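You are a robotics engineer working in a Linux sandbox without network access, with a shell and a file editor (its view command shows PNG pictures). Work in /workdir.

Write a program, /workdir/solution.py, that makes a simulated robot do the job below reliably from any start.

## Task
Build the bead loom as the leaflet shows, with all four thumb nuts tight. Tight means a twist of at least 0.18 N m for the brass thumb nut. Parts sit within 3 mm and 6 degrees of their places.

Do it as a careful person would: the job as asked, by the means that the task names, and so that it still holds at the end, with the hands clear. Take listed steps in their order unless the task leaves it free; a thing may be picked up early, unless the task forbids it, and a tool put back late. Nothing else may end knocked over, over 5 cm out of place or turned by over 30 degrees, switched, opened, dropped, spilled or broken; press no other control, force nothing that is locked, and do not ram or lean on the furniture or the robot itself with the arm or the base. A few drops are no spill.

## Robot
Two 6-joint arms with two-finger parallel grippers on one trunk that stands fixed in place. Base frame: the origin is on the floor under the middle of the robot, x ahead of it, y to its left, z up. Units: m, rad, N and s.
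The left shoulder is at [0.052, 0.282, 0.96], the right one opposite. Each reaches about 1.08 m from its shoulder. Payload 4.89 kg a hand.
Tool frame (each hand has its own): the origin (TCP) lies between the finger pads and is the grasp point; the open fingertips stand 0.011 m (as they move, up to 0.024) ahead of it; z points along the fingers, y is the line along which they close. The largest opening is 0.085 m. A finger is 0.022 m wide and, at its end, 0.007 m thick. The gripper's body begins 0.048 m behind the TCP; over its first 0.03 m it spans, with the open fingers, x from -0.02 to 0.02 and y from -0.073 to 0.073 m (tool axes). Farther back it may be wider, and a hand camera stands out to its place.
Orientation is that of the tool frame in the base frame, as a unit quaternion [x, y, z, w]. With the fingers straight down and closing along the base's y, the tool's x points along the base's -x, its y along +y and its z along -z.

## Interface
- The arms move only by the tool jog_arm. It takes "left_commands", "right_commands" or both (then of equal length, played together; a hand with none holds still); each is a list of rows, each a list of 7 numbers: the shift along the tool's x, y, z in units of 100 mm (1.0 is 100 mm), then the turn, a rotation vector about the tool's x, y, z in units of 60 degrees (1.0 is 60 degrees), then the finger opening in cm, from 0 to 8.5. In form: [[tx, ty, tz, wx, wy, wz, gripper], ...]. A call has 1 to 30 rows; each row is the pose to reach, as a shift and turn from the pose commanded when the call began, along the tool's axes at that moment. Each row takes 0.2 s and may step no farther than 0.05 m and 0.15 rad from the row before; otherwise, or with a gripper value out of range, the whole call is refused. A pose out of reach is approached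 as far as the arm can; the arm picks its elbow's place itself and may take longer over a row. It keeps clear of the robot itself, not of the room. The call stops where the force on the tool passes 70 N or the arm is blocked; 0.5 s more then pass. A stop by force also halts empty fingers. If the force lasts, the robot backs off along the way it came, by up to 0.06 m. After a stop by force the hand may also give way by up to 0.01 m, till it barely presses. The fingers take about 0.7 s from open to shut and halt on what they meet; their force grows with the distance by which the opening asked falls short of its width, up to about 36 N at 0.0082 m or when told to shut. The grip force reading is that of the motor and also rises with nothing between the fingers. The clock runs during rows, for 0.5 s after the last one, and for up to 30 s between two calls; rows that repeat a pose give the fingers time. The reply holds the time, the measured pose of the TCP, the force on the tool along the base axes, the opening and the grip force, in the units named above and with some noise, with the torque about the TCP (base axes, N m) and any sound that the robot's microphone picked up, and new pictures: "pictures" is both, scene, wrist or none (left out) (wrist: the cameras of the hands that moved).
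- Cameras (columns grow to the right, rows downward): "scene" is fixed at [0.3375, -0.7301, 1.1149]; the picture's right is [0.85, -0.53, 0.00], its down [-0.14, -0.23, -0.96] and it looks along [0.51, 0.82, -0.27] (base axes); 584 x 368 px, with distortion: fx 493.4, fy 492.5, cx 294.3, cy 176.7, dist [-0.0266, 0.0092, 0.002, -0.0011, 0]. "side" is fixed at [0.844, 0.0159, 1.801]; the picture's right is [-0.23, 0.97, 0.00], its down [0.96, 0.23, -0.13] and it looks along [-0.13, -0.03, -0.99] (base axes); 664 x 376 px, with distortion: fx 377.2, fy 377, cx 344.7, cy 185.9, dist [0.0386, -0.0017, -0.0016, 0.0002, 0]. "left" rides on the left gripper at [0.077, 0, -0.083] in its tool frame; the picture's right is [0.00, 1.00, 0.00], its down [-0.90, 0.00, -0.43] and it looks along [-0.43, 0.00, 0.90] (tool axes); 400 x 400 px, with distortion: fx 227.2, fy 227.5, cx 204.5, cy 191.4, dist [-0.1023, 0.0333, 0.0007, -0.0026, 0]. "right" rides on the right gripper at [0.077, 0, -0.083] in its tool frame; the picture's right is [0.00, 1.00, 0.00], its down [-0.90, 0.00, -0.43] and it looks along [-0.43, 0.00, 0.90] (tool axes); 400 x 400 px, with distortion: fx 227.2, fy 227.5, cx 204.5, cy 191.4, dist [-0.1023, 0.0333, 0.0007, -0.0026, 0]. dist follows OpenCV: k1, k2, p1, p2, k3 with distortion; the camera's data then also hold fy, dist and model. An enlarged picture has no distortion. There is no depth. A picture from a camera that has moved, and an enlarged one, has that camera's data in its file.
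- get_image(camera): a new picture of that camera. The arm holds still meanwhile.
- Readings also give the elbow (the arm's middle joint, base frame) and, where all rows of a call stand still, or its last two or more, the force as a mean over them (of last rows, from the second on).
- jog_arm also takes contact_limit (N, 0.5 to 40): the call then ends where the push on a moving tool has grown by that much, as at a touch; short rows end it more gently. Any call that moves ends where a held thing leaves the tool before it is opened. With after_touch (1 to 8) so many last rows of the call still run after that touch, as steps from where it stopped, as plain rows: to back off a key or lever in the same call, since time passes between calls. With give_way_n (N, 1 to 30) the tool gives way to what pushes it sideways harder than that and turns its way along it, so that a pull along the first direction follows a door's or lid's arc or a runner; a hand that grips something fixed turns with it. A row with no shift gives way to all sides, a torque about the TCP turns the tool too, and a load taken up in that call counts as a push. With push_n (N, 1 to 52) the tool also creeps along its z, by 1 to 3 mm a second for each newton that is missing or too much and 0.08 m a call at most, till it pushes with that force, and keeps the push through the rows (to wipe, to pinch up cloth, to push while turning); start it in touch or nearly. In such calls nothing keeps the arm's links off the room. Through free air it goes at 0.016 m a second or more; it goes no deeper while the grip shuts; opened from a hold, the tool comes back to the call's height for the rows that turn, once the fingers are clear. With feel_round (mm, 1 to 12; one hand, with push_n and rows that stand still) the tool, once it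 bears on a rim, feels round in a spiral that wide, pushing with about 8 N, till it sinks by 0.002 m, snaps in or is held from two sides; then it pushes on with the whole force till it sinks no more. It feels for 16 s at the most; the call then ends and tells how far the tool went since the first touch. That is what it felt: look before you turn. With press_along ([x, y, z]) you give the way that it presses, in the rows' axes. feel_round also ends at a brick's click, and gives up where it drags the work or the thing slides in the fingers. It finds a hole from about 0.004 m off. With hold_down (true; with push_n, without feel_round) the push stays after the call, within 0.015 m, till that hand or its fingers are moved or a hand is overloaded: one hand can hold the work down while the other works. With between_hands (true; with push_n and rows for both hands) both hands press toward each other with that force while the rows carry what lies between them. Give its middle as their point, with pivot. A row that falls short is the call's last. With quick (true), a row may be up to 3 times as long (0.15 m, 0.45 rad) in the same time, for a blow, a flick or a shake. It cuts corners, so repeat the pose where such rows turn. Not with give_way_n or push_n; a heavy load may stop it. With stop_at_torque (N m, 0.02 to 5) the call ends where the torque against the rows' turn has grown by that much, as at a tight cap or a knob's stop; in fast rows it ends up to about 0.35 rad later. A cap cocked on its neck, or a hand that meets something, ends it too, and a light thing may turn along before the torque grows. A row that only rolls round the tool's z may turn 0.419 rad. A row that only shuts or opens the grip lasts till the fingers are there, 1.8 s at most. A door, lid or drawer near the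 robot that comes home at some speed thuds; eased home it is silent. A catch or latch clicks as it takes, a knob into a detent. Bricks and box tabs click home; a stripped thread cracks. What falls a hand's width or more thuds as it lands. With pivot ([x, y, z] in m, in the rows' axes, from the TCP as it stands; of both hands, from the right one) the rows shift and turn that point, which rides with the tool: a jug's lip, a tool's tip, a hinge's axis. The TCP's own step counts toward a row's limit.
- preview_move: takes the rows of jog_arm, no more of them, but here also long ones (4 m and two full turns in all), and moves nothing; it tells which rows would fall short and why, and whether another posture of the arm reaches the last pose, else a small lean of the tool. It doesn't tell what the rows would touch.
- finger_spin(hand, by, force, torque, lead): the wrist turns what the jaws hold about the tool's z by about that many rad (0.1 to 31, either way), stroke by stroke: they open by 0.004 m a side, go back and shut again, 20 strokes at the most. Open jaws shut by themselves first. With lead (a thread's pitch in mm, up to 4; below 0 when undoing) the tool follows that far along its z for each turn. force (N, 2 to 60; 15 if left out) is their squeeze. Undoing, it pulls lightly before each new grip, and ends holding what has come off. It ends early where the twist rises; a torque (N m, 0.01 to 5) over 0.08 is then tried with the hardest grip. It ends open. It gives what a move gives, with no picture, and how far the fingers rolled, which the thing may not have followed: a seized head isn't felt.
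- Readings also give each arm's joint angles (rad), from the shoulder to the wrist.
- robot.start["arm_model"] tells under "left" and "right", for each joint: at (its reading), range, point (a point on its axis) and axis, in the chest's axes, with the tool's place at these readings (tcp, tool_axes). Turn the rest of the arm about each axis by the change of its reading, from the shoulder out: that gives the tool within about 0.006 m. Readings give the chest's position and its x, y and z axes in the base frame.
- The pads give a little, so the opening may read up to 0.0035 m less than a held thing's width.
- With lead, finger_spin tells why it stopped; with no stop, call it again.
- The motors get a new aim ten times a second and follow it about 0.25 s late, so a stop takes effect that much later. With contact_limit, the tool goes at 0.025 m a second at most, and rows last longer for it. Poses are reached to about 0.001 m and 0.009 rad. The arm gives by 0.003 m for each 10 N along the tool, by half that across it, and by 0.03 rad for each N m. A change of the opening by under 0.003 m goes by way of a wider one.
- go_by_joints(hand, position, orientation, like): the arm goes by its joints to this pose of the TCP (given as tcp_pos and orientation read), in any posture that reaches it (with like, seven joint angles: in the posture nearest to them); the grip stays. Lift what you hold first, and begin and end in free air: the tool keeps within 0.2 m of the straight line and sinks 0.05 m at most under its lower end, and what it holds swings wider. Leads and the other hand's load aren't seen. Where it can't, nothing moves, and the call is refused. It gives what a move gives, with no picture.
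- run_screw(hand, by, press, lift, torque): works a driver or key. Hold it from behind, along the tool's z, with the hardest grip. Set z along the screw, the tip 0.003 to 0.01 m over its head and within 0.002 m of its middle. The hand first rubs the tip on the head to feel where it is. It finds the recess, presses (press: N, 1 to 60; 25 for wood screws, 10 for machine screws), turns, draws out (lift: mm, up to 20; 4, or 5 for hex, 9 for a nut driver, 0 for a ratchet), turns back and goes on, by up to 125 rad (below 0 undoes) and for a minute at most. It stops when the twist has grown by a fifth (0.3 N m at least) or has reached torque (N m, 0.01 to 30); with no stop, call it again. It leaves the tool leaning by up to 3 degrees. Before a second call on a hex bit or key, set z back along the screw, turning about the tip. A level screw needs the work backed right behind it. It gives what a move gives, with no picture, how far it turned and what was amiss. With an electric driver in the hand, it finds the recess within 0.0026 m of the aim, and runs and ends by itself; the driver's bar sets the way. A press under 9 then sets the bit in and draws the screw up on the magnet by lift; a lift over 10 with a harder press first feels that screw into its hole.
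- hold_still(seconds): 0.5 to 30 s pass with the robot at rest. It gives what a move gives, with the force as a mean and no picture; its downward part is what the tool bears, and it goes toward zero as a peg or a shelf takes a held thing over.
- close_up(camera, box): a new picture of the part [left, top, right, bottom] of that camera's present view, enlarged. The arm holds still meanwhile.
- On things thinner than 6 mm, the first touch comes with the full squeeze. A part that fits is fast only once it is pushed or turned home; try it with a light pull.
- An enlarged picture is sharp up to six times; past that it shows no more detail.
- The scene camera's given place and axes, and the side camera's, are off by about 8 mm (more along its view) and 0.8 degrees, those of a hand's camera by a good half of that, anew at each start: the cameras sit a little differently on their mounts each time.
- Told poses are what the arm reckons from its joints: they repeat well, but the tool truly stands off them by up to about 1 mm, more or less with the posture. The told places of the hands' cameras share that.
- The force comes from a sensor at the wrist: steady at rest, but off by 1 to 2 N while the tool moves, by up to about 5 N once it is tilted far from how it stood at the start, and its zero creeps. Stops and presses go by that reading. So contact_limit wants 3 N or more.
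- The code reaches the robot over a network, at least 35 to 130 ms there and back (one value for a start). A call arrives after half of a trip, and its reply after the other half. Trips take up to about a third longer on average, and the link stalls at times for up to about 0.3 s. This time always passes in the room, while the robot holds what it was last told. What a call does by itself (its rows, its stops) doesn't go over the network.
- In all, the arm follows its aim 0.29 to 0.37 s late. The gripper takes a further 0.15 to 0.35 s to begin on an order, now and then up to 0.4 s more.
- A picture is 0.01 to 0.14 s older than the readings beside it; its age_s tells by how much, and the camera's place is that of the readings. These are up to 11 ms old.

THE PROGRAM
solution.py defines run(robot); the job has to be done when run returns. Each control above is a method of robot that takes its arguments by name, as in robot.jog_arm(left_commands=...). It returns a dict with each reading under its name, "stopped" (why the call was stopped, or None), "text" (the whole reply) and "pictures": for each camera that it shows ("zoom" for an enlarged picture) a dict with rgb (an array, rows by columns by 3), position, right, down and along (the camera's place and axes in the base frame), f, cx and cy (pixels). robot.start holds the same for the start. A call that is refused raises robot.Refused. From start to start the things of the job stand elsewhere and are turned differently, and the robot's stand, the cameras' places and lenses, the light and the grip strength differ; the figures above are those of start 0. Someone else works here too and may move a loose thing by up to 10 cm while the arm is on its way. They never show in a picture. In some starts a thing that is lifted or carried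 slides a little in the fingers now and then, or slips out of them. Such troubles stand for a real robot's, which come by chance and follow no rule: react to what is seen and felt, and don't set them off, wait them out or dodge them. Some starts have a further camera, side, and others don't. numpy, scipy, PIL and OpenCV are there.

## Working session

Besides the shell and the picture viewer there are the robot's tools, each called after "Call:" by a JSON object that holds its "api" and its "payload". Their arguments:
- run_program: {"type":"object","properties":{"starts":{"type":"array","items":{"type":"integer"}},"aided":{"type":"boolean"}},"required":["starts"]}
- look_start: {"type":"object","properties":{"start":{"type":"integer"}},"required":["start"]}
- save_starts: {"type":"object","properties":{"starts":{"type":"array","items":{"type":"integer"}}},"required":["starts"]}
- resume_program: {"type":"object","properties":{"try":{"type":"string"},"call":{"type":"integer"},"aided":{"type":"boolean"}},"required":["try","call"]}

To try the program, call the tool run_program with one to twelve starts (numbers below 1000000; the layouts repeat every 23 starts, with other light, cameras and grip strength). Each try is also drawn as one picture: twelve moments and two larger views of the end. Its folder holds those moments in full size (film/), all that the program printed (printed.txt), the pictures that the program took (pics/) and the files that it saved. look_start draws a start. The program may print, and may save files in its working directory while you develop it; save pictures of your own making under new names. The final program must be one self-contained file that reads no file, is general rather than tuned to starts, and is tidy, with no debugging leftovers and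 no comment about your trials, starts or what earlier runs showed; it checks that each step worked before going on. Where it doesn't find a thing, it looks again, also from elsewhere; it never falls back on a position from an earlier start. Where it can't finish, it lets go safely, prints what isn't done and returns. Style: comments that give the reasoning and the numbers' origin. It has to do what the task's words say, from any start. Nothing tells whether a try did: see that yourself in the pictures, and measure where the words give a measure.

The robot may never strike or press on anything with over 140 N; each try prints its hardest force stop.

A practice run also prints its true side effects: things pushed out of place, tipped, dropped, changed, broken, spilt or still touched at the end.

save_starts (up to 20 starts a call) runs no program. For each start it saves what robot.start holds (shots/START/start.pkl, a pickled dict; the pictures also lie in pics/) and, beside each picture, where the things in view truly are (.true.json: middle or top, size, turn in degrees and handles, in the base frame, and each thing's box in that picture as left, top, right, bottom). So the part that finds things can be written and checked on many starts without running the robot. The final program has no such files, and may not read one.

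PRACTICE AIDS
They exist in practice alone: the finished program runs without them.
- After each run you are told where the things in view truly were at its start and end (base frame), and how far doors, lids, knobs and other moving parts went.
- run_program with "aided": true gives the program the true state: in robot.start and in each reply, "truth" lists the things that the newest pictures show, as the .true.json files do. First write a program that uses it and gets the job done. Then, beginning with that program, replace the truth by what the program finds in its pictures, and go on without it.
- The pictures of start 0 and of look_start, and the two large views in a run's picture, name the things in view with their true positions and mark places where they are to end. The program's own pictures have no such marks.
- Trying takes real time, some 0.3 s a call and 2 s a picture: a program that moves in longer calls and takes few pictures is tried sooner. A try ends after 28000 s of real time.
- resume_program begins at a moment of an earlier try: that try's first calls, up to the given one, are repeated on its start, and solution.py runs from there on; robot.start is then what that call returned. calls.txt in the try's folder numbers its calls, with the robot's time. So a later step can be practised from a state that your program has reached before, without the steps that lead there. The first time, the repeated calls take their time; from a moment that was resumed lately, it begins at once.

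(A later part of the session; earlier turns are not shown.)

```bash
cd /workdir; cat src/c_vision.py
```

```text
# ---------------------------------------------------------------- pictures
# Mean and spread of each material's colour, measured against the felt in the same picture, which
# cancels exposure and colour cast: redness ln(R/G), yellowness -ln(B/G) - 1.3 redness, ln brightness.
MATERIALS = {
    "felt": ((0.0, 0.0, -0.1), (0.06, 0.05, 0.4)),
    "teal": ((-0.5, 0.9, 0.0), (0.25, 0.35, 0.5)),
    "brass": ((0.36, 0.52, 0.3), (0.09, 0.14, 0.55)),
    "dark": ((0.35, -0.1, -0.35), (0.1, 0.055, 0.55)),
    "wood": ((0.36, 0.06, 0.5), (0.035, 0.03, 0.27)),
    "table": ((0.295, 0.105, 0.4), (0.025, 0.03, 0.4)),
    "steel": ((0.16, 0.02, 0.4), (0.04, 0.04, 0.35)),
    "black": ((0.17, 0.03, -1.2), (0.07, 0.07, 0.4)),
}


class Thing:
    """A shape at a pose; `support` is the share of its visible edges that the last fit found in the pictures."""

    def __init__(self, shape, frame, support=0.0):
        self.shape, self.frame, self.support = shape, frame, support

    @property
    def position(self):
        return self.frame[:3, 3]

    def distance(self, points):
        return box_distance(apply(inverse(self.frame), points), self.shape.solids)

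    def room(self, obstacles, enough=0.02):
        """The least distance to any of the obstacles, up to `enough`; below 0 where they overlap."""
        least = enough
        for other in obstacles:
            points = apply(inverse(other.frame) @ self.frame, self.shape.skin)
            near = ((points > other.shape.low - least) & (points < other.shape.high + least)).all(axis=1)
            if near.any():
                least = min(least, box_distance(points[near], other.shape.solids).min())
            if least < 0:
                break
        return least


class Camera:
    """What is learnt of a camera: the correction of its told pose, and the colour that felt has in it."""

    def __init__(self):
        self.frame, self.felt = np.eye(4), None

    def learn_felt(self, views):
        blueness = np.concatenate([view.blueness for view in views])
        colours = np.concatenate([view.colours for view in views])
        self.felt = np.median(colours[blueness > np.percentile(blueness, 95) - 0.12], axis=0)


class View:
    def __init__(self, picture, camera=None, hands=()):
        self.rgb = np.ascontiguousarray(picture["rgb"])
        self.image = self.rgb.astype(np.float32)
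        axes = np.column_stack([picture[k] for k in ("right", "down", "along")])
        self.told = pose(picture["position"], Rotation.from_matrix(axes).as_matrix())
        self.focal = np.array([picture["f"], picture.get("fy", picture["f"])], float)
        self.centre = np.array([picture["cx"], picture["cy"]], float)
        self.dist = np.array(picture.get("dist", np.zeros(5)), float)
        self.size = np.array(self.rgb.shape[1::-1])
        self.camera, self.hands = camera or Camera(), list(hands)

    @property
    def frame(self):
        return self.told @ self.camera.frame

    @property
    def eye(self):
        return self.frame[:3, 3]

    @cached_property
    def colours(self):
        red, green, blue = np.log(cv2.GaussianBlur(self.image, (0, 0), 0.8) + 4).transpose(2, 0, 1)
        return np.stack([red - green, green - blue - 1.3 * (red - green), (red + green + blue) / 3], axis=-1)

    @cached_property
    def blueness(self):
        """About 0.5 higher on felt than on wood, and 0.2 higher than on grey, teal or the arms' light blue."""
        return -self.colours[..., 0] - self.colours[..., 1]

    @cached_property
    def materials(self):
        """For each material, how likely each pixel is to show it."""
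        colours = self.colours - self.camera.felt
        felt = np.abs(colours[..., :2]).sum(axis=2) < 0.1
        if felt.mean() > 0.01:
            colours[..., 2] -= np.median(colours[felt, 2])
        odds = {name: np.exp(-0.5 * (((colours - np.float32(mean)) / np.float32(spread)) ** 2).sum(axis=2))
                / np.float32(np.prod(spread) ** 0.5) for name, (mean, spread) in MATERIALS.items()}
        total = sum(odds.values()) + 0.02
        return {name: value / total for name, value in odds.items()}

    def project(self, points):
        local = apply(inverse(self.frame), points)
        depth = np.maximum(local[..., 2], 1e-3)
        x, y = np.clip(local[..., 0] / depth, -3, 3), np.clip(local[..., 1] / depth, -3, 3)
        k1, k2, p1, p2, k3 = self.dist
        r2 = x * x + y * y
        radial = 1 + r2 * (k1 + r2 * (k2 + r2 * k3))
        bent = np.stack([x * radial + 2 * p1 * x * y + p2 * (r2 + 2 * x * x),
                         y * radial + p1 * (r2 + 2 * y * y) + 2 * p2 * x * y], axis=-1)
        return bent * self.focal + self.centre

    def sample(self, image, pixels):
        return cv2.remap(image, pixels.astype(np.float32), None, cv2.INTER_LINEAR)

    def shows(self, points, things):
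        """Whether points lie in the picture and are hidden by none of the things."""
        pixels = self.project(points)
        seen = ((pixels > 3) & (pixels < self.size - 4)).all(axis=1)
        for thing in things:
            if seen.any():
                back = inverse(thing.frame)
                seen[seen] = ~sight_blocked(apply(back, points[seen]), apply(back, self.eye), thing.shape.cores)
        return seen

    def uncovered(self, things):
        """A picture that is 0 on the hands and on these things and 1 elsewhere."""
        mask = np.ones(self.rgb.shape[:2], np.float32)
        for thing in (*self.hands, *things):
            for box in thing.shape.solids:
                corners = apply(thing.frame, list(itertools.product(*box.T)))
                if apply(inverse(self.frame), corners)[:, 2].min() > 0:
                    cv2.fillConvexPoly(mask, cv2.convexHull(np.int32(np.round(self.project(corners)))), 0)
        return mask


def find_edges(view, thing, blockers, reach):
    """Search across each visible model edge, `reach` pixels to both sides, for an edge in the picture.

    Returns the model points, the edge normals in the picture, the pixels found and their strength.
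    """
    points, tangents, _ = thing.shape.edges_from(apply(inverse(thing.frame), view.eye))
    world = apply(thing.frame, points)
    seen = view.shows(world, blockers)
    if seen.sum() < 3:
        return None
    points, world = points[seen], world[seen]
    pixels = view.project(world)
    along = unit(view.project(world + MM * tangents[seen] @ thing.frame[:3, :3].T) - pixels)
    across = along[:, ::-1] * [-1, 1]
    offsets = np.arange(-np.ceil(reach) - 1.5, np.ceil(reach) + 1.6, 0.5)
    line = pixels[:, None] + offsets[:, None] * across[:, None]
    profile = np.mean([view.sample(view.image, line + t * along[:, None]) for t in (-1.2, 0, 1.2)], axis=0)
    light = (profile / 255) ** 1.8  # the lens blurs light, not the gamma-coded grey values
    step = light[:, 3:] - light[:, :-3]
    offsets = (offsets[3:] + offsets[:-3]) / 2
    # Shadows and wood grain change the brightness alone, so a change of hue counts for more.
    ratio = np.log(profile[:, 3:] + 12) - np.log(profile[:, :-3] + 12)
    shade = ratio.mean(axis=2, keepdims=True)
    strength = np.sqrt(shade[..., 0] ** 2 + 4 * ((ratio - shade) ** 2).sum(axis=2))
    size = np.linalg.norm(step, axis=2)
    peak = (size[:, 1:-1] >= size[:, :-2]) & (size[:, 1:-1] > size[:, 2:])
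    score = peak * np.sqrt(strength[:, 1:-1]) * np.exp(-0.5 * (offsets[1:-1] / (0.8 * reach)) ** 2)
    rows, best = np.arange(len(points)), score.argmax(axis=1) + 1
    left, middle, right = (size[rows, best + k] for k in (-1, 0, 1))
    offset = offsets[best] + 0.25 * np.clip((left - right) / np.minimum(left - 2 * middle + right, -1e-9), -1, 1)
    return points, across, pixels + offset[:, None] * across, strength[rows, best] * (score.max(axis=1) > 0)


def fit(things, views, freedom, reaches, others=(), pads=None):
    """Move things until their model edges lie on the pictures' edges (robust Gauss-Newton).

    `freedom` is the spread allowed about each starting pose: three shifts and three turns, along
    the base axes or as a 6 x 6 matrix whose columns are the free motions. Given `pads`, a view
    and the finger pads in it, the correction of the views' camera is fitted too.
    """
    freedom = np.diag(freedom) if np.ndim(freedom) == 1 else freedom
    camera, count = views[0].camera, len(things) + 1
    basis = np.kron(np.eye(count), freedom)
    basis[-6:, -6:] = np.diag([5 * MM] * 3 + [0.01] * 3) * bool(pads)
    moved = np.zeros(6 * count)
    blockers = [*things, *(other for other in others if other not in things)]
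    for reach in reaches:
        matches = [(i, thing, view, reach, find_edges(view, thing, view.hands + blockers, reach))
                   for i, thing in enumerate(things) for view in views]
        if pads:
            matches += 4 * [(-1, pads[1], pads[0], 2, find_edges(*pads, [], 2))]
        matches = [match for match in matches if match[-1] is not None]
        for _ in range(3):
            normal, gradient, tally = np.eye(6 * count), -moved.copy(), np.zeros((count, 2))
            for i, thing, view, scale, (points, across, found, strength) in matches:
                world = apply(thing.frame, points)
                probes = view.project(world + 1e-4 * np.array([0 * X, X, Y, Z])[:, None])
                miss = ((found - probes[0]) * across).sum(axis=1)
                slope = ((probes[1:] - probes[0]) * across).sum(axis=2).T / 1e-4
                jacobian = np.zeros((len(points), count, 6))
                jacobian[:, i] = np.hstack([slope, np.cross(world - thing.position, slope)])
                local = slope @ view.frame[:3, :3]
                jacobian[:, -1] = -np.hstack([local, np.cross(apply(inverse(view.frame), world), local)])
                jacobian = jacobian.reshape(len(points), -1) @ basis
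                clear = np.clip((strength - 0.04) / 0.3, 0, 1)
                weight = clear / (1 + (miss / (0.3 * scale)) ** 2) ** 2 / (0.5 * scale) ** 2
                normal += jacobian.T @ (jacobian * weight[:, None])
                gradient += jacobian.T @ (miss * weight)
                tally[i] += ((strength > 0.08) & (np.abs(miss) < scale / 1.5)).sum(), len(miss)
            step = np.linalg.solve(normal, gradient)
            moved += step
            step = (basis @ step).reshape(-1, 6)
            for thing, (hits, total), change in zip(things, tally, step):
                thing.frame = pose(thing.position + change[:3], turn(change[3:]) @ thing.frame[:3, :3])
                thing.support = hits / max(total, 20)
            camera.frame = camera.frame @ pose(step[-1, :3], turn(step[-1, 3:]))


def find_pads(view, pads):
    """Shift a hand camera's mount until the pads' flanks lie on two light stripes in its picture."""
    light = np.ascontiguousarray(view.colours[..., 2])
    points, _, _, outward = pads.shape.rows.transpose(1, 0, 2)
    pairs = apply(inverse(view.told) @ pads.frame, np.stack([points - 1.2 * MM * outward, points + MM * outward]))
    shifts = np.array(list(itertools.product(range(-14, 15), repeat=3))) * MM
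    inside, outside = (view.sample(light, view.project(apply(view.frame, row - shifts[:, None]))) for row in pairs)
    # The flank is evenly lit and about half as light again as the black rubber and plastic beside it.
    score = np.clip(inside - outside, -0.1, 0.35).mean(axis=1) - 0.5 * inside.std(axis=1)
    view.camera.frame = pose(shifts[score.argmax()])
```

```bash
cd /workdir; cat src/d_search.py src/f_arm.py
```

```text
# ---------------------------------------------------------------- finding things
class Plan:
    """A plan view: a grid about the origin of a level frame, filled in from pictures."""

    def __init__(self, frame, half_size, cell):
        self.frame, self.cell = frame, cell
        x, y = np.meshgrid(*(np.arange(-half, half + cell / 2, cell) for half in half_size))
        self.points = apply(frame, np.stack([x, y, 0 * x], axis=-1))

    def gather(self, views, pictures, masks, height):
        """The mean of what the pictures show this high above each cell."""
        total, count = 0, 0
        for view, picture, mask in zip(views, pictures, masks):
            pixels = view.project(self.points + np.multiply.outer(height, Z))
            total, count = total + view.sample(picture * mask, pixels), count + view.sample(mask, pixels)
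        return total / np.maximum(count, 1)

    def rectangles(self, image, size, halo, count, allowed=1):
        """Scores and frames of the rectangles that best fill with the image and have none around them."""
        half = np.array(size) / 2
        ticks = np.arange(-(reach := int(np.hypot(*(half + halo)) / self.cell)), reach + 1) * self.cell
        offsets = np.stack([*np.meshgrid(ticks, ticks), np.zeros((len(ticks),) * 2)], axis=-1)
        yaws = np.linspace(0, np.pi, 4 * int(0.4 * half[0] / self.cell) if size[0] > size[1] else 1, False)
        scores = []
        for yaw in yaws:
            outside = (np.abs(offsets @ turn(yaw * Z))[..., :2] - half).max(axis=2)
            inner, ring = np.clip(0.5 - outside / self.cell, 0, 1), (outside > self.cell / 2) & (outside < halo)
            kernel = np.float32(inner / inner.sum() - ring / ring.sum())
            scores.append(cv2.filter2D(image, -1, kernel, borderType=cv2.BORDER_REPLICATE))
        score, best = np.max(scores, axis=0) * allowed, np.argmax(scores, axis=0)
        found = []
        for _ in range(count):
            cell = np.unravel_index(score.argmax(), score.shape)
            frame = pose(self.points[cell], self.frame[:3, :3] @ turn(yaws[best[cell]] * Z))
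            found.append((score[cell], frame))
            score[(np.abs(apply(inverse(frame), self.points)[..., :2]) < half + halo).all(axis=2)] = 0
        return found


def find_board(views, heights):
    """The board, with its x pointing away from the robot, from the patch of felt; None if there is none."""
    plan, masks = Plan(shift(x=0.6), (0.7, 1.1), 0.01), [view.uncovered([]) for view in views]
    felt = [np.clip((view.blueness - np.percentile(view.blueness, 20) - 0.3) / 0.15, 0, 1) for view in views]
    options = []
    for height in heights:
        (score, frame), = plan.rectangles(plan.gather(views, felt, masks, height), (0.703, 0.314), 0.04, 1)
        options.append((score, shift(z=height) @ frame @ spin(Z, np.pi / 2)))
    score, frame = max(options, key=lambda option: option[0])
    board = Thing(BOARD, frame if frame[:2, 0] @ frame[:2, 3] > 0 else frame @ spin(Z, np.pi))
    board.support = score
    return board if score > 0.15 else None


# How a part can lie: its roll about its length, the outline and the height of its top, and the height of
# its origin (mm; for rails and bars between lying in the rack and lying on the felt).
STANCES = {
    BASE: [(0, (280, 114), PLATE, 0)],
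    SIDE: [(0, (260, 16), 48, 25), (np.pi / 2, (260, 50), 16, 8)],
    DISH: [(0, (110, 56), 12, 9)],
    RAIL: [(0, (260, 16), 14, 9)],
    ROLLER: [(0, (92, 17), 17, 14)],
    COIL: [(0, (60, 13), 17, 14)],
    NUT: [(0, (23, 23), 11, 7)],
}
RACKED = {RAIL: 12 * MM, ROLLER: 16 * MM, COIL: 16 * MM}  # height of the middle when in the rack
FREE = np.array([8 * MM, 8 * MM, 8 * MM, 0.2, 0.2, 0.1])
LEVEL = FREE * [1, 1, 0, 0, 0, 1]
LEANS = {NUT: (0.35, 0.7, 1.05), DISH: (0.2,)}  # tilts to try for what may lean on the board's edge


def tidy_axes(shape, axes):
    """Of the orientations that look alike, the one with z most nearly up and, for a nut, x level."""
    if shape in (ROLLER, COIL):
        across = unit(np.cross(Z, axes[:, 0]))
        return np.column_stack([axes[:, 0], across, np.cross(axes[:, 0], across)])
    if shape in (RAIL, NUT) and axes[2, 2] < 0:
        axes = axes @ turn(np.pi * X)
    if shape is NUT and axes[2, 2] < 0.9999:
        across = unit(np.cross(Z, axes[:, 2]))
        return np.column_stack([across, np.cross(axes[:, 2], across), axes[:, 2]])
    return axes


def levelled(axes):
    """The nearest orientation in which a part lies on one of its long faces."""
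    return turn_between(max((*axes.T[1:], *-axes.T[1:]), key=lambda axis: axis[2]), Z) @ axes


def pixel_reaches(thing, views, millimetres):
    scale = np.median([view.focal[0] / np.linalg.norm(view.eye - thing.position) for view in views])
    return np.maximum(np.array(millimetres) * MM * scale, 1.5)


class Bench:
    """The board and what is fixed about it."""

    def __init__(self, frame):
        self.frame = frame
        self.board, self.racks, self.table = (Thing(shape, frame) for shape in (BOARD, RACKS, TABLE))
        self.leaflet = Thing(LEAFLET, frame @ shift(0.18, 0, TABLE.high[2]) @ spin(Y, np.radians(30)))
        self.fixed = [self.board, self.racks, self.table, self.leaflet]

    def ground(self, points):
        """Height of what lies under points: the felt, or the table 10 mm lower."""
        inside = (np.abs(apply(inverse(self.frame), points)[..., :2]) < BOARD.high[:2]).all(axis=-1)
        return self.frame[2, 3] + np.where(inside, 0.0, TABLE.high[2])

    def on_table(self, points):
        """The table ends 45 mm before the board and 215 mm beside it; the leaflet stands 20 mm behind it."""
        x, y, _ = np.moveaxis(apply(inverse(self.frame), points), -1, 0)
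        return (x > -0.21) & ((x < 0.175) | (np.abs(y) > 0.3)) & (np.abs(y) < 0.54)

    def rest(self, shape, frame):
        """The frame raised or lowered until the part stands on the felt, the table or its rack."""
        skin = apply(frame, shape.skin)
        lowest = skin[skin[:, 2] < skin[:, 2].min() + MM].mean(axis=0)
        frame = shift(z=self.ground(lowest) - skin[:, 2].min() + max(shape.low[2], 0)) @ frame
        if shape in RACKED and self.racks.distance(apply(frame, shape.skin)).min() < -MM:
            frame[2, 3] = self.frame[2, 3] + RACKED[shape]
        return frame

    def refine(self, thing, views, others, rough=False):
        """The best fit near a guess: resting level, unless a tilted or raised pose suits the pictures better."""
        shape = thing.shape
        probes = apply(thing.frame, np.outer((-0.7, 0, 0.7), shape.high[0] * X))
        views = [view for view in views if view.shows(probes, []).any()]
        if not views:
            return Thing(shape, thing.frame)
        reaches = pixel_reaches(thing, views, (7, 4, 2, 1) if rough else (4, 2, 1, 0.6))

        def attempt(frame, freedom, passes=slice(None)):
            trial = Thing(shape, frame)
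            fit([trial], views, freedom, reaches[passes], [self.board, *others])
            return Thing(shape, pose(trial.position, tidy_axes(shape, trial.frame[:3, :3])), trial.support)

        def rested(trial, freedom):
            """Slide it along the line of sight, which a single picture fixes least, to its resting height."""
            sight = unit(np.mean([unit(view.eye - trial.position) for view in views], axis=0))
            rise = self.rest(shape, trial.frame)[2, 3] - trial.position[2]
            return attempt(pose(sight * rise / sight[2]) @ trial.frame, freedom, slice(1, None))

        level = levelled(thing.frame[:3, :3]) if shape is not NUT else self.frame[:3, :3]
        best = flat = rested(attempt(self.rest(shape, pose(thing.position, level)), LEVEL, slice(2)), LEVEL)
        starts = [thing.frame]
        for angle, way in itertools.product(LEANS.get(shape, ()) if flat.support < 0.75 else (), (X, Y, -X, -Y)):
            axes = tidy_axes(shape, turn(angle * self.frame[:3, :3] @ way) @ flat.frame[:3, :3])
            starts.append(self.rest(shape, pose(flat.position, axes)))
        for frame in starts:
            trial = attempt(frame, FREE)
            slope = np.linalg.norm(turn_vector(trial.frame[:3, :3] @ levelled(trial.frame[:3, :3]).T))
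            raised = trial.position[2] - self.rest(shape, trial.frame)[2, 3]
            if slope > (0.17 if shape is NUT else 0.08) and raised < 6 * MM:
                trial = rested(trial, FREE * [1, 1, 0.03, 1, 1, 1])
            elif raised < 6 * MM:
                continue
            if trial.support > max(best.support, flat.support + 0.06):
                best = trial
        return best

    def search(self, shape, count, views, others):
        """Up to `count` parts of one shape, besides the other things, on the board or the table round it."""
        plan = Plan(self.frame, (0.3, 0.56), 3 * MM)
        x, y, _ = apply(inverse(self.frame), plan.points).transpose(2, 0, 1)
        allowed = self.on_table(plan.points)
        border = np.abs(np.maximum(np.abs(x) - 0.161, np.abs(y) - 0.356)) < 6 * MM  # the board's wooden frame
        pictures = [view.materials[shape.material] for view in views]
        masks = [view.uncovered(others) for view in views]
        floor, guesses = self.ground(plan.points) - self.frame[2, 3], []
        for roll, size, top, height in STANCES[shape]:
            image = plan.gather(views, pictures, masks, floor + top * MM) * ~(border & (shape.material == "wood"))
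            for score, frame in plan.rectangles(image, np.array(size) * MM, 12 * MM, count + 2, allowed):
                frame[2, 3] = self.ground(frame[:3, 3]) + height * MM
                guesses += [(score, Thing(shape, frame @ spin(X, angle))) for angle in sorted({roll, -roll})]
        rated = []
        for score, guess in guesses:
            if score > 0.2:
                thing = self.refine(guess, views, others, rough=True)
                rated.append((thing.support * np.sqrt(score * stands_out(thing, views, others)), thing))
        found = []
        for rating, thing in sorted(rated, key=lambda pair: -pair[0]):
            skin = apply(thing.frame, shape.skin)
            if rating > 0.2 and all((other.distance(skin) < MM).mean() < 0.1 for other in others + found):
                found.append(thing)
        return found[:count]


def stands_out(thing, views, others):
    """By how much the part's material is likelier just inside its outline than just outside."""
    values = [np.zeros((2, 5))]
    for view in views:
        points, _, outward = thing.shape.edges_from(apply(inverse(thing.frame), view.eye))
        world = apply(thing.frame, points)
        seen = outward.any(axis=1) & view.shows(world, [thing, *view.hands, *others])
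        if seen.any():
            step = outward[seen] @ thing.frame[:3, :3].T
            pixels = view.project(np.stack([world[seen] - 3 * MM * step, world[seen] + 4 * MM * step]))
            materials = ("steel", "wood") if thing.shape is COIL else (thing.shape.material,)
            values.append(view.sample(sum(view.materials[name] for name in materials), pixels))
    return max(0.0, np.hstack(values).mean(axis=1) @ (1, -0.5))


# ---------------------------------------------------------------- arms
DOWN = pose(axes=np.diag([-1.0, 1.0, -1.0]))  # fingers down, the hand camera toward the robot
OPEN = 85 * MM
ROLL_LIMIT = 2.95  # the last joint ends at 3.05 rad


class Trouble(Exception):
    """A step did not go as planned; the job looks again and makes a new attempt."""


def yaw_and_lean(tool):
    """Split a tool pose into a yaw about the vertical and a lean of the fingers that turns along with it."""
    lean = turn_between(-Z, tool[:3, 2])
    yaw = heading(-lean.T @ tool[:3, 0])
    return yaw, turn(-yaw * Z) @ turn_vector(lean)


class Arm:
    """One arm. Rows count from the commanded pose, which the robot never tells, so `aim` keeps track of it."""

    def __init__(self, robot, readings, name):
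        self.robot, self.readings, self.name = robot, readings, name
        model = robot.start["arm_model"][name]
        points, axes = np.array(model["point"]), np.array(model["axis"])
        hinge, wrist = axes[1], axes[5] * ((points[6] - points[5]) @ axes[5])
        self.shoulder = np.array(robot.start["chest position"]) + points[0]
        self.span = sum(np.linalg.norm(np.cross(points[b] - points[a], hinge)) for a, b in ((1, 3), (3, 4)))
        self.offset = (points[5] - points[0]) @ hinge
        self.wrist_link = np.linalg.norm(wrist)
        self.tool_length = np.linalg.norm(model["tcp"] - points[5] - wrist)
        self.home = pose(self.shoulder + (0.4, 0, 0.05)) @ DOWN  # folded up, clear of the other arm's reach
        self.aim, self.opening = self.tool, self.width
        self.camera = Camera()
        self.first_view = View(robot.start["pictures"][name], self.camera, [self.hand])
        self.mount = inverse(self.tool) @ self.first_view.told
        self.pads = self.first_view, Thing(make_pads(self.width), self.tool)
        find_pads(*self.pads)

    @property
    def tool(self):
        return pose(self.read("tcp_pos"), Rotation.from_quat(self.read("orientation")).as_matrix())

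    @property
    def width(self):
        return float(self.read("grip_width"))

    @property
    def hand(self):
        return Thing(make_hand(round(self.width / MM)), self.tool)

    def read(self, key):
        return np.array(self.readings[f"{self.name}_{key}"])

    def call(self, control, **arguments):
        try:
            reply = control(**arguments)
        except self.robot.Refused as refusal:
            raise Trouble(f"the robot refused a call ({refusal})") from None
        self.readings.update(reply)
        return reply

    def posture(self, tool):
        """Spare reach, roll of the last joint and nearness to the wrist's singularity at a tool pose."""
        fingers = tool[:3, 2]
        wrist = tool[:3, 3] - self.tool_length * fingers - self.shoulder
        bearing = heading(wrist) - np.arcsin(np.clip(self.offset / np.hypot(*wrist[:2]), -1, 1))
        hinge = np.array([-np.sin(bearing), np.cos(bearing), 0])
        link = unit(np.cross(fingers, hinge))
        stretch = np.linalg.norm(np.cross(wrist - self.wrist_link * link, hinge))
        roll = np.arctan2(np.cross(link, tool[:3, 0]) @ fingers, -link @ tool[:3, 0])
        return min(self.span - stretch, stretch - 0.25), roll, abs(fingers @ hinge)

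    def spare(self, *tools):
        """The least spare reach over some tool poses; below 0 where a joint does not allow one."""
        postures = [self.posture(tool) for tool in tools]
        return min(reach if abs(roll) < ROLL_LIMIT and sideways < 0.9 else -1 for reach, roll, sideways in postures)

    def rolled(self, tool, roll):
        """The tool pose turned about its fingers until the last joint stands at this angle."""
        return tool @ spin(Z, self.posture(tool)[1] - roll)

    def route(self, start, goal, step):
        """Poses along a straight line, gently started and ended, rolling the way that the joint allows."""
        (yaw, lean), (end_yaw, end_lean) = yaw_and_lean(start), yaw_and_lean(goal)
        way = goal[:3, 3] - start[:3, 3]
        nearest = (end_yaw - yaw + np.pi) % (2 * np.pi) - np.pi
        options = []
        for sweep in (nearest, nearest - np.copysign(2 * np.pi, nearest)):
            rows = max(np.linalg.norm(way) / step, (abs(sweep) + np.linalg.norm(end_lean - lean)) / 0.14)
            count = int(np.ceil(1.25 * rows + 1e-6))
            t = np.arange(1, count + 1) / count
            poses = [pose(start[:3, 3] + s * way, turn((yaw + s * sweep) * Z) @ turn(lean + s * (end_lean - lean)))
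                     @ DOWN for s in t - 0.25 * np.sin(2 * np.pi * t) / (2 * np.pi)]
            rolls = np.unwrap([self.posture(p)[1] for p in (start, *poses)])
            options.append((max(np.abs(rolls).max(), ROLL_LIMIT + 0.08), poses))
        return min(options, key=lambda option: option[0])[1]

    def play(self, poses, openings=None, **options):
        """Send up to 30 tool poses as one call. Returns why the arm stopped early, or None."""
        openings = [self.opening] * len(poses) if openings is None else openings
        start, rows, rotation = self.aim, [], np.zeros(3)
        for target, opening in zip(poses, openings):
            step = inverse(start) @ target
            short = turn_vector(step)  # past half a turn, the long way round is the one that follows on
            rotation = min(short, short - 2 * np.pi * unit(short), key=lambda v: np.linalg.norm(v - rotation))
            rows.append([*map(float, step[:3, 3] / 0.1), *map(float, rotation / (np.pi / 3)), float(opening * 100)])
        stopped = self.call(self.robot.jog_arm, **{f"{self.name}_commands": rows}, **options)["stopped"]
        self.aim, self.opening = poses[-1], openings[-1]
        if "push_n" in options or (stopped and "contact_limit" in options):
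            # The aim stays on the line of the rows or of the push, as far along as the tool got.
            way = Z if "push_n" in options else unit((self.aim - start)[:3, 3])
            self.aim = pose(way * ((self.tool - self.aim)[:3, 3] @ way)) @ self.aim
        elif stopped:
            self.aim = self.tool
        return stopped

    def move(self, *goals, opening=None, step=0.045):
        """Go through poses in free air, pausing at each so that no corner is cut."""
        self.opening = self.opening if opening is None else opening
        poses, start = [], self.aim
        for goal in goals:
            if not np.allclose(goal, start, atol=1e-5):
                poses += [*self.route(start, goal, step), goal]
            start = goal
        for first in range(0, len(poses), 30):
            if stopped := self.play(poses[first:first + 30]):
                raise Trouble(f"the {self.name} arm was stopped ({stopped})")
        error = inverse(self.aim) @ self.tool
        if np.linalg.norm(error[:3, 3]) > 8 * MM:
            self.aim = self.tool
            raise Trouble(f"the {self.name} arm did not arrive")
        if poses:  # the joints land up to 1 mm off, at random; a running mean of the readings keeps the aim true
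            self.aim = self.aim @ pose(0.2 * error[:3, 3], turn(0.2 * turn_vector(error)))

    def grip(self, opening):
        """Open or shut the fingers where the hand stands. Returns the width that they reach."""
        self.play([self.aim], [opening])
        return self.width

    def feel(self, goal, step, limit=4):
        """Creep straight toward a pose until the tool touches something. Returns the distance that is left.

        The arm stops 0.3 s late and gives 0.3 mm a newton, so each mm of `step` adds 5 N to the touch.
        """
        way = (goal - self.aim)[:3, 3]
        count = min(int(np.linalg.norm(way) / step) + 1, 30)
        self.play([pose(-way * k / count) @ goal for k in reversed(range(count))], contact_limit=limit)
        return float((goal - self.aim)[:3, 3] @ unit(way))

    def look(self, target=None, radius=0.0, others=()):
        """A picture from the hand's camera; given a point, an enlarged one of what lies within a radius of it."""
        if target is None:
            picture = self.call(self.robot.get_image, camera=self.name)["pictures"][self.name]
        else:
            view = copy.copy(self.first_view)
            view.told = self.tool @ self.mount
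            half = min(radius * view.focal[0] / np.linalg.norm(target - view.eye), view.size.min() / 2 - 1)
            middle = np.clip(view.project(target), half, view.size - half)
            box = [round(value) for value in (*(middle - half), *(middle + half))]
            picture = self.call(self.robot.close_up, camera=self.name, box=box)["pictures"]["zoom"]
        return View(picture, self.camera, [self.hand, *others])

    def viewpoint(self, target, distance, yaw, slant):
        """The tool pose in reach that comes nearest to seeing a point from this distance, yaw and slant."""
        options = itertools.product((0, 0.15, 0.3, 0.45, 0.6), (0, 0.3, -0.3, 0.6, -0.6, 0.9, -0.9), (1, 0.85, 1.2))
        for more, aside, scale in sorted(options, key=lambda o: o[0] + 0.4 * abs(o[1]) + abs(o[2] - 1)):
            sight = spin(Z, yaw + aside) @ spin(Y, -slant - more) @ pose(axes=np.column_stack([Y, X, -Z]))
            tool = pose(target) @ sight @ shift(z=-distance * scale) @ inverse(self.mount)
            if self.spare(tool) > 0.012 and tool[2, 3] > target[2] + 0.135:
                return tool
        return None
```

```bash
cd /workdir; cat src/g_plan.py
```

```text
# ---------------------------------------------------------------- planning
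# How a part is gripped from above, in mm: its width between the pads, then the choices, the preferred one
# first: the openings, the offsets along its length, and how far the fingertips reach below its middle.
GRASPS = {
    DISH: (56, (75, 67), (0, 15, -15, 28, -28), (6, 3)),
    SIDE: (16, (40, 27), (0, 12, -12, 25, -25), (0, -10)),
    RAIL: (16, (36, 27), (0, 12, -12, 25, -25), (2.5,)),
    ROLLER: (21.6, (40, 32), (0, 8, -8), (7,)),
    COIL: (12.8, (32, 24), (0, 8, -8), (5, 3.5)),
    NUT: (25.6, (42, 35), (0,), (2,)),
}
LYING_SIDE = (50, (66, 58), (45, -45, 60, -60), (4, -3))  # off its middle, which the other hand needs
RELEASE = 10 * MM  # how much the fingers open to let go
TRAVEL = 97 * MM  # above the felt: 8 mm over a nut on the finished loom
NO_PLAN = (np.inf, None)

# The tool's pose on the part, the part's width there, the opening to approach with, and a cost.
Grip = namedtuple("Grip", "frame width opening cost")
# An arm's tool poses for taking a part and for setting it down.
Transfer = namedtuple("Transfer", "arm part grip pick drop")


def by_cost(options):
    return sorted(options, key=lambda option: option[0])


@lru_cache(maxsize=None)
def grips(shape, lying=False):
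    """The ways to hold a part, the best first. A lean about the closing axis gains reach or room."""
    found = []
    for lean in (0,) if lying else (0, 0.15, -0.15, 0.3, -0.3, 0.45, -0.45):
        if shape is BASE:  # by a stud, with the pads facing the middle, so that they bear its weight squarely
            width, openings = 6, (30,)
            spots = [(0, shift(x * MM, y * MM, 38 * MM) @ spin(Z, heading((x, y)) + np.pi / 2 + flip))
                     for (x, y), flip in itertools.product(STUDS, (0, np.pi))]
        else:
            width, openings, offsets, depths = LYING_SIDE if lying else GRASPS[shape]
            turns = [spin(X, -np.pi / 2) @ flip for flip in likenesses(shape)] if lying else [np.eye(4)]
            spots = [(0.01 * abs(offset) + 0.4 * rank, turned @ shift(offset * MM, 0, -depth * MM))
                     for turned in turns for offset in offsets for rank, depth in enumerate(depths)]
        for (cost, spot), (rank, opening) in itertools.product(spots, enumerate(openings)):
            frame = spot @ spin(Y, lean) @ DOWN @ shift(z=-fingertip(width * MM))
            found.append(Grip(frame, width * MM, opening * MM, cost + 0.3 * rank + abs(lean)))
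    return sorted(found, key=lambda grip: grip.cost)


@lru_cache(maxsize=None)
def likenesses(shape):
    """The turns that leave a part looking the same."""
    count = {NUT: 24, BASE: 1}.get(shape, 2)
    rolls = (0, 0.25, -0.25) if shape in (ROLLER, COIL) else (0,)
    return [spin(Z, 2 * np.pi * k / count) @ spin(X, roll) for k in range(count) for roll in rolls]


def motion(shape, old, new):
    """The motion that takes a part from one pose to another, without a turn about an axis that it is round about."""
    axis = {NUT: 2, ROLLER: 0, COIL: 0}.get(shape)
    if axis is None:
        return new @ inverse(old)
    before, after = old[:3, axis], new[:3, axis]
    return pose(new[:3, 3], turn_between(before, after * np.sign(before @ after))) @ pose(-old[:3, 3])


def tilt(frame):
    return angle_between(frame[:3, 2], Z)


class Site:
    """What is known of the work place, and the plans that follow from it."""

    def __init__(self, bench, arms):
        self.bench, self.arms = bench, arms
        self.base, self.filled, self.loose = None, (), []

    @property
    def loom(self):
        return Thing(make_loom(self.filled), self.base.frame)

    def slot(self, index):
        return self.base.frame @ PLACES[index].frame

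    def unfill(self, index):
        self.filled = tuple(other for other in self.filled if other != index)

    def things(self, without=None):
        """All that is in the way, but for one part."""
        loom = [] if without is self.base else [self.loom]
        return [*self.bench.fixed, *loom, *(part for part in self.loose if part is not without)]

    def raised(self, tool, shape=None, grip=None):
        """The tool pose raised, where needed, until the fingertips and a held part are at travel height."""
        lowest = apply(tool, fingertip(0) * Z)[2]
        if shape is not None:
            lowest = min(lowest, apply(tool @ inverse(grip.frame), shape.corners)[:, 2].min())
        return shift(z=max(0, self.bench.frame[2, 3] + TRAVEL - lowest)) @ tool

    def best_tool(self, arm, part, frame, grip, opening, bound=np.inf):
        """Cost and pose of the best way for an arm to have this grip on a part that stands at `frame`."""
        shape, options = part.shape, []
        for likeness in likenesses(shape):
            tool = frame @ likeness @ grip.frame
            lean = angle_between(tool[:3, 2], -Z)
            spare = arm.spare(tool, self.raised(tool, *(() if shape is BASE else (shape, grip))))
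            if spare > 2 * MM and lean < 0.8:
                options.append((2 * lean ** 2 + max(0, 0.6 - spare / 0.02) + 0.1 * abs(arm.posture(tool)[1]), tool))
        best, others = (bound, None), self.things(without=part)
        for cost, tool in by_cost(options):
            if cost >= best[0]:
                break
            shut, opened = (Thing(make_hand(round(width / MM)), tool) for width in (grip.width, opening))
            # Shut fingers reach lower, and may come nearer: that touch is from above, where it is felt in time.
            if shut.room(others, 2 * MM) > 1.4 * MM:
                room = opened.room([*others, Thing(shape, tool @ inverse(grip.frame))], 4 * MM)
                cost += 1 - room / (4 * MM)
                if room > 1.4 * MM and cost < best[0]:
                    best = (cost, tool)
        return best if best[1] is not None else NO_PLAN

    def plan(self, part, goal, bound=np.inf, arms=None, upright=False):
        """Cost and details of the best transfer of a part to a goal, if there is one that costs less than `bound`."""
        best = (bound, None)
        for grip, arm in itertools.product(grips(part.shape), arms or self.arms):
            left = best[0] - grip.cost
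            if left <= 0:
                break
            if upright and angle_between(grip.frame[:3, 2], -Z) > 0.01:
                continue
            cost, pick = self.best_tool(arm, part, part.frame, grip, grip.opening, left)
            if pick is not None:
                more, drop = self.best_tool(arm, part, goal, grip, grip.width + RELEASE, left - cost)
                if drop is not None:
                    best = (grip.cost + cost + more, Transfer(arm, part, grip, pick, drop))
        return best if best[1] is not None else NO_PLAN

    def plan_fitting(self, part, index, bound=np.inf):
        """A nut is screwed on by rolling the tool, so it must lie flat and be held along its axis."""
        if tilt(part.frame) > (0.1 if part.shape is NUT else 0.6):
            return NO_PLAN
        return self.plan(part, self.slot(index), bound, upright=part.shape is NUT)

    def free_spots(self, part, near, reserved=()):
        """Level places on the felt or on the table beside it with room for the fingers round a part, nearest first."""
        shape, bench = part.shape, self.bench
        others = [thing for thing in (*self.things(without=part), *reserved) if thing not in (bench.board, bench.table)]
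        cells = itertools.product(np.arange(-0.14, 0.11, 0.02), np.arange(-0.5, 0.51, 0.02), (0, np.pi / 2))
        frames = [bench.frame @ shift(x, y) @ spin(Z, yaw) for x, y, yaw in cells if yaw == 0 or shape is not NUT]
        for frame in sorted(frames, key=lambda frame: np.linalg.norm(frame[:3, 3] - near)):
            outline = apply(frame, shape.corners + 8 * MM * np.sign(shape.corners))
            ground = bench.ground(outline)
            spot = Thing(shape, at_height(frame, ground[0] - shape.low[2]))
            if np.ptp(ground) == 0 and bench.on_table(outline).all() and spot.room(others, 0.03) > 25 * MM:
                yield spot.frame

    def can_take(self, part):
        return any(self.best_tool(arm, part, part.frame, grip, grip.opening)[1] is not None
                   for grip, arm in itertools.product(grips(part.shape), self.arms))

    def plan_parking(self, part, index=None, reserved=()):
        """A transfer to a free spot; with `index`, to one from which the part can then go into that place."""
        for spot in self.free_spots(part, part.position, reserved) if self.can_take(part) else ():
            if index is not None:
                actual, part.frame = part.frame, spot
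                onward = self.plan_fitting(part, index, bound=3)[1]
                part.frame = actual
                if onward is None:
                    continue
            if transfer := self.plan(part, spot, bound=4)[1]:
                return transfer
        return None

    def plan_drop(self, held, goals):
        """The tool pose that sets down a held part at the first of the goals that its arm and grip allow."""
        for goal in goals:
            drop = self.best_tool(held.arm, held.part, goal, held.grip, held.grip.width + RELEASE)[1]
            if drop is not None:
                return drop
        return None

    def plan_hand_over(self, part):
        """For a side that lies flat: the giver's transfer to a pose in the air, and the taker's from there.

        No single hand can stand it up: the one that spans its height has a finger under it when it is upright.
        So it is rolled by 45 degrees, and the two hands meet on it, each leaning toward its own shoulder.
        """
        best, upright = NO_PLAN, grips(SIDE)[0]
        points = [apply(self.bench.frame, (-0.1, y, 0.14)) for y in np.arange(-0.3, 0.31, 0.1)]
        for (giver, taker), first in itertools.product((self.arms, self.arms[::-1]), grips(SIDE, lying=True)):
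            cost, pick = self.best_tool(giver, part, part.frame, first, first.opening)
            for point, flip in itertools.product(points if pick is not None else (), likenesses(SIDE)):
                # The taker grips 20 mm to the other side of the middle, which leaves 25 mm between the hands.
                second = upright._replace(frame=shift(-20 * MM * np.sign(first.frame[0, 3])) @ flip @ upright.frame)
                toward = unit(np.cross(Z, point)) * np.sign(taker.shoulder[1])
                top, face = unit(Z + toward), unit(Z - toward)
                meeting = pose(point, np.column_stack([np.cross(face, top), face, top]))
                give, take = meeting @ first.frame, meeting @ second.frame
                blind = take[:3, 0] @ (give - take)[:3, 3] > 0  # the giver's hand is before the taker's camera
                total = (first.cost + cost + abs(point[1]) + 0.3 * blind
                         + 0.2 * (abs(giver.posture(give)[1]) + abs(taker.posture(take)[1])))
                if total < best[0] and min(giver.spare(give), taker.spare(take)) > 0.01:
                    best = (total, (Transfer(giver, part, first, pick, give), Transfer(taker, part, second, take, None)))
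        return best[1]

    def sweep(self, goal):
        """The room that the base takes on its way to a goal."""
        start, yaw = self.base.frame, turn_vector(goal @ inverse(self.base.frame))[2]
        return [Thing(BASE, pose((1 - t) * start[:3, 3] + t * goal[:3, 3], turn(t * yaw * Z) @ start[:3, :3]))
                for t in (1, 0.5, 0.1)]

    def blockers(self, goal):
        sweep = self.sweep(goal)
        return [part for part in self.loose if part.room(sweep) < 10 * MM]

    def best_stand(self):
        """Where the base should stand, so that for each part one arm reaches both it and the far studs from above.

        The studs take a side with the TCP 143 mm over the felt; the racks leave room from y = -22 to 34 mm.
        """
        def shortfall(arm, point):
            return max(0, 0.6 - arm.posture(pose(point) @ DOWN)[0] / 0.01)

        def strain(frame):
            rows = [apply(frame, (0, y * MM, 0.143)) for y in (-40, 40)]
            at_loom = np.array([max(shortfall(arm, row) for row in rows) for arm in self.arms])
            return 0.5 * (at_parts + at_loom).min(axis=1).sum()

        at_parts = np.array([[shortfall(arm, part.position + 0.12 * Z) for arm in self.arms] for part in self.loose])
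        along = np.sign(self.base.frame[:3, 0] @ self.bench.frame[:3, 1]) * np.pi / 2
        best = (strain(self.base.frame), None)
        for x, y in itertools.product(np.arange(-0.105, 0.07, 0.01), np.arange(-0.022, 0.035, 0.014)):
            goal = self.bench.frame @ shift(x, y) @ spin(Z, along)
            cost = 1 + strain(goal) + 3 * gap(self.base.frame, goal)[0] + 5 * abs(y)
            if cost < best[0]:
                best = min(best, (cost + 0.4 * len(self.blockers(goal)), goal), key=lambda option: option[0])
        return best[1]
```

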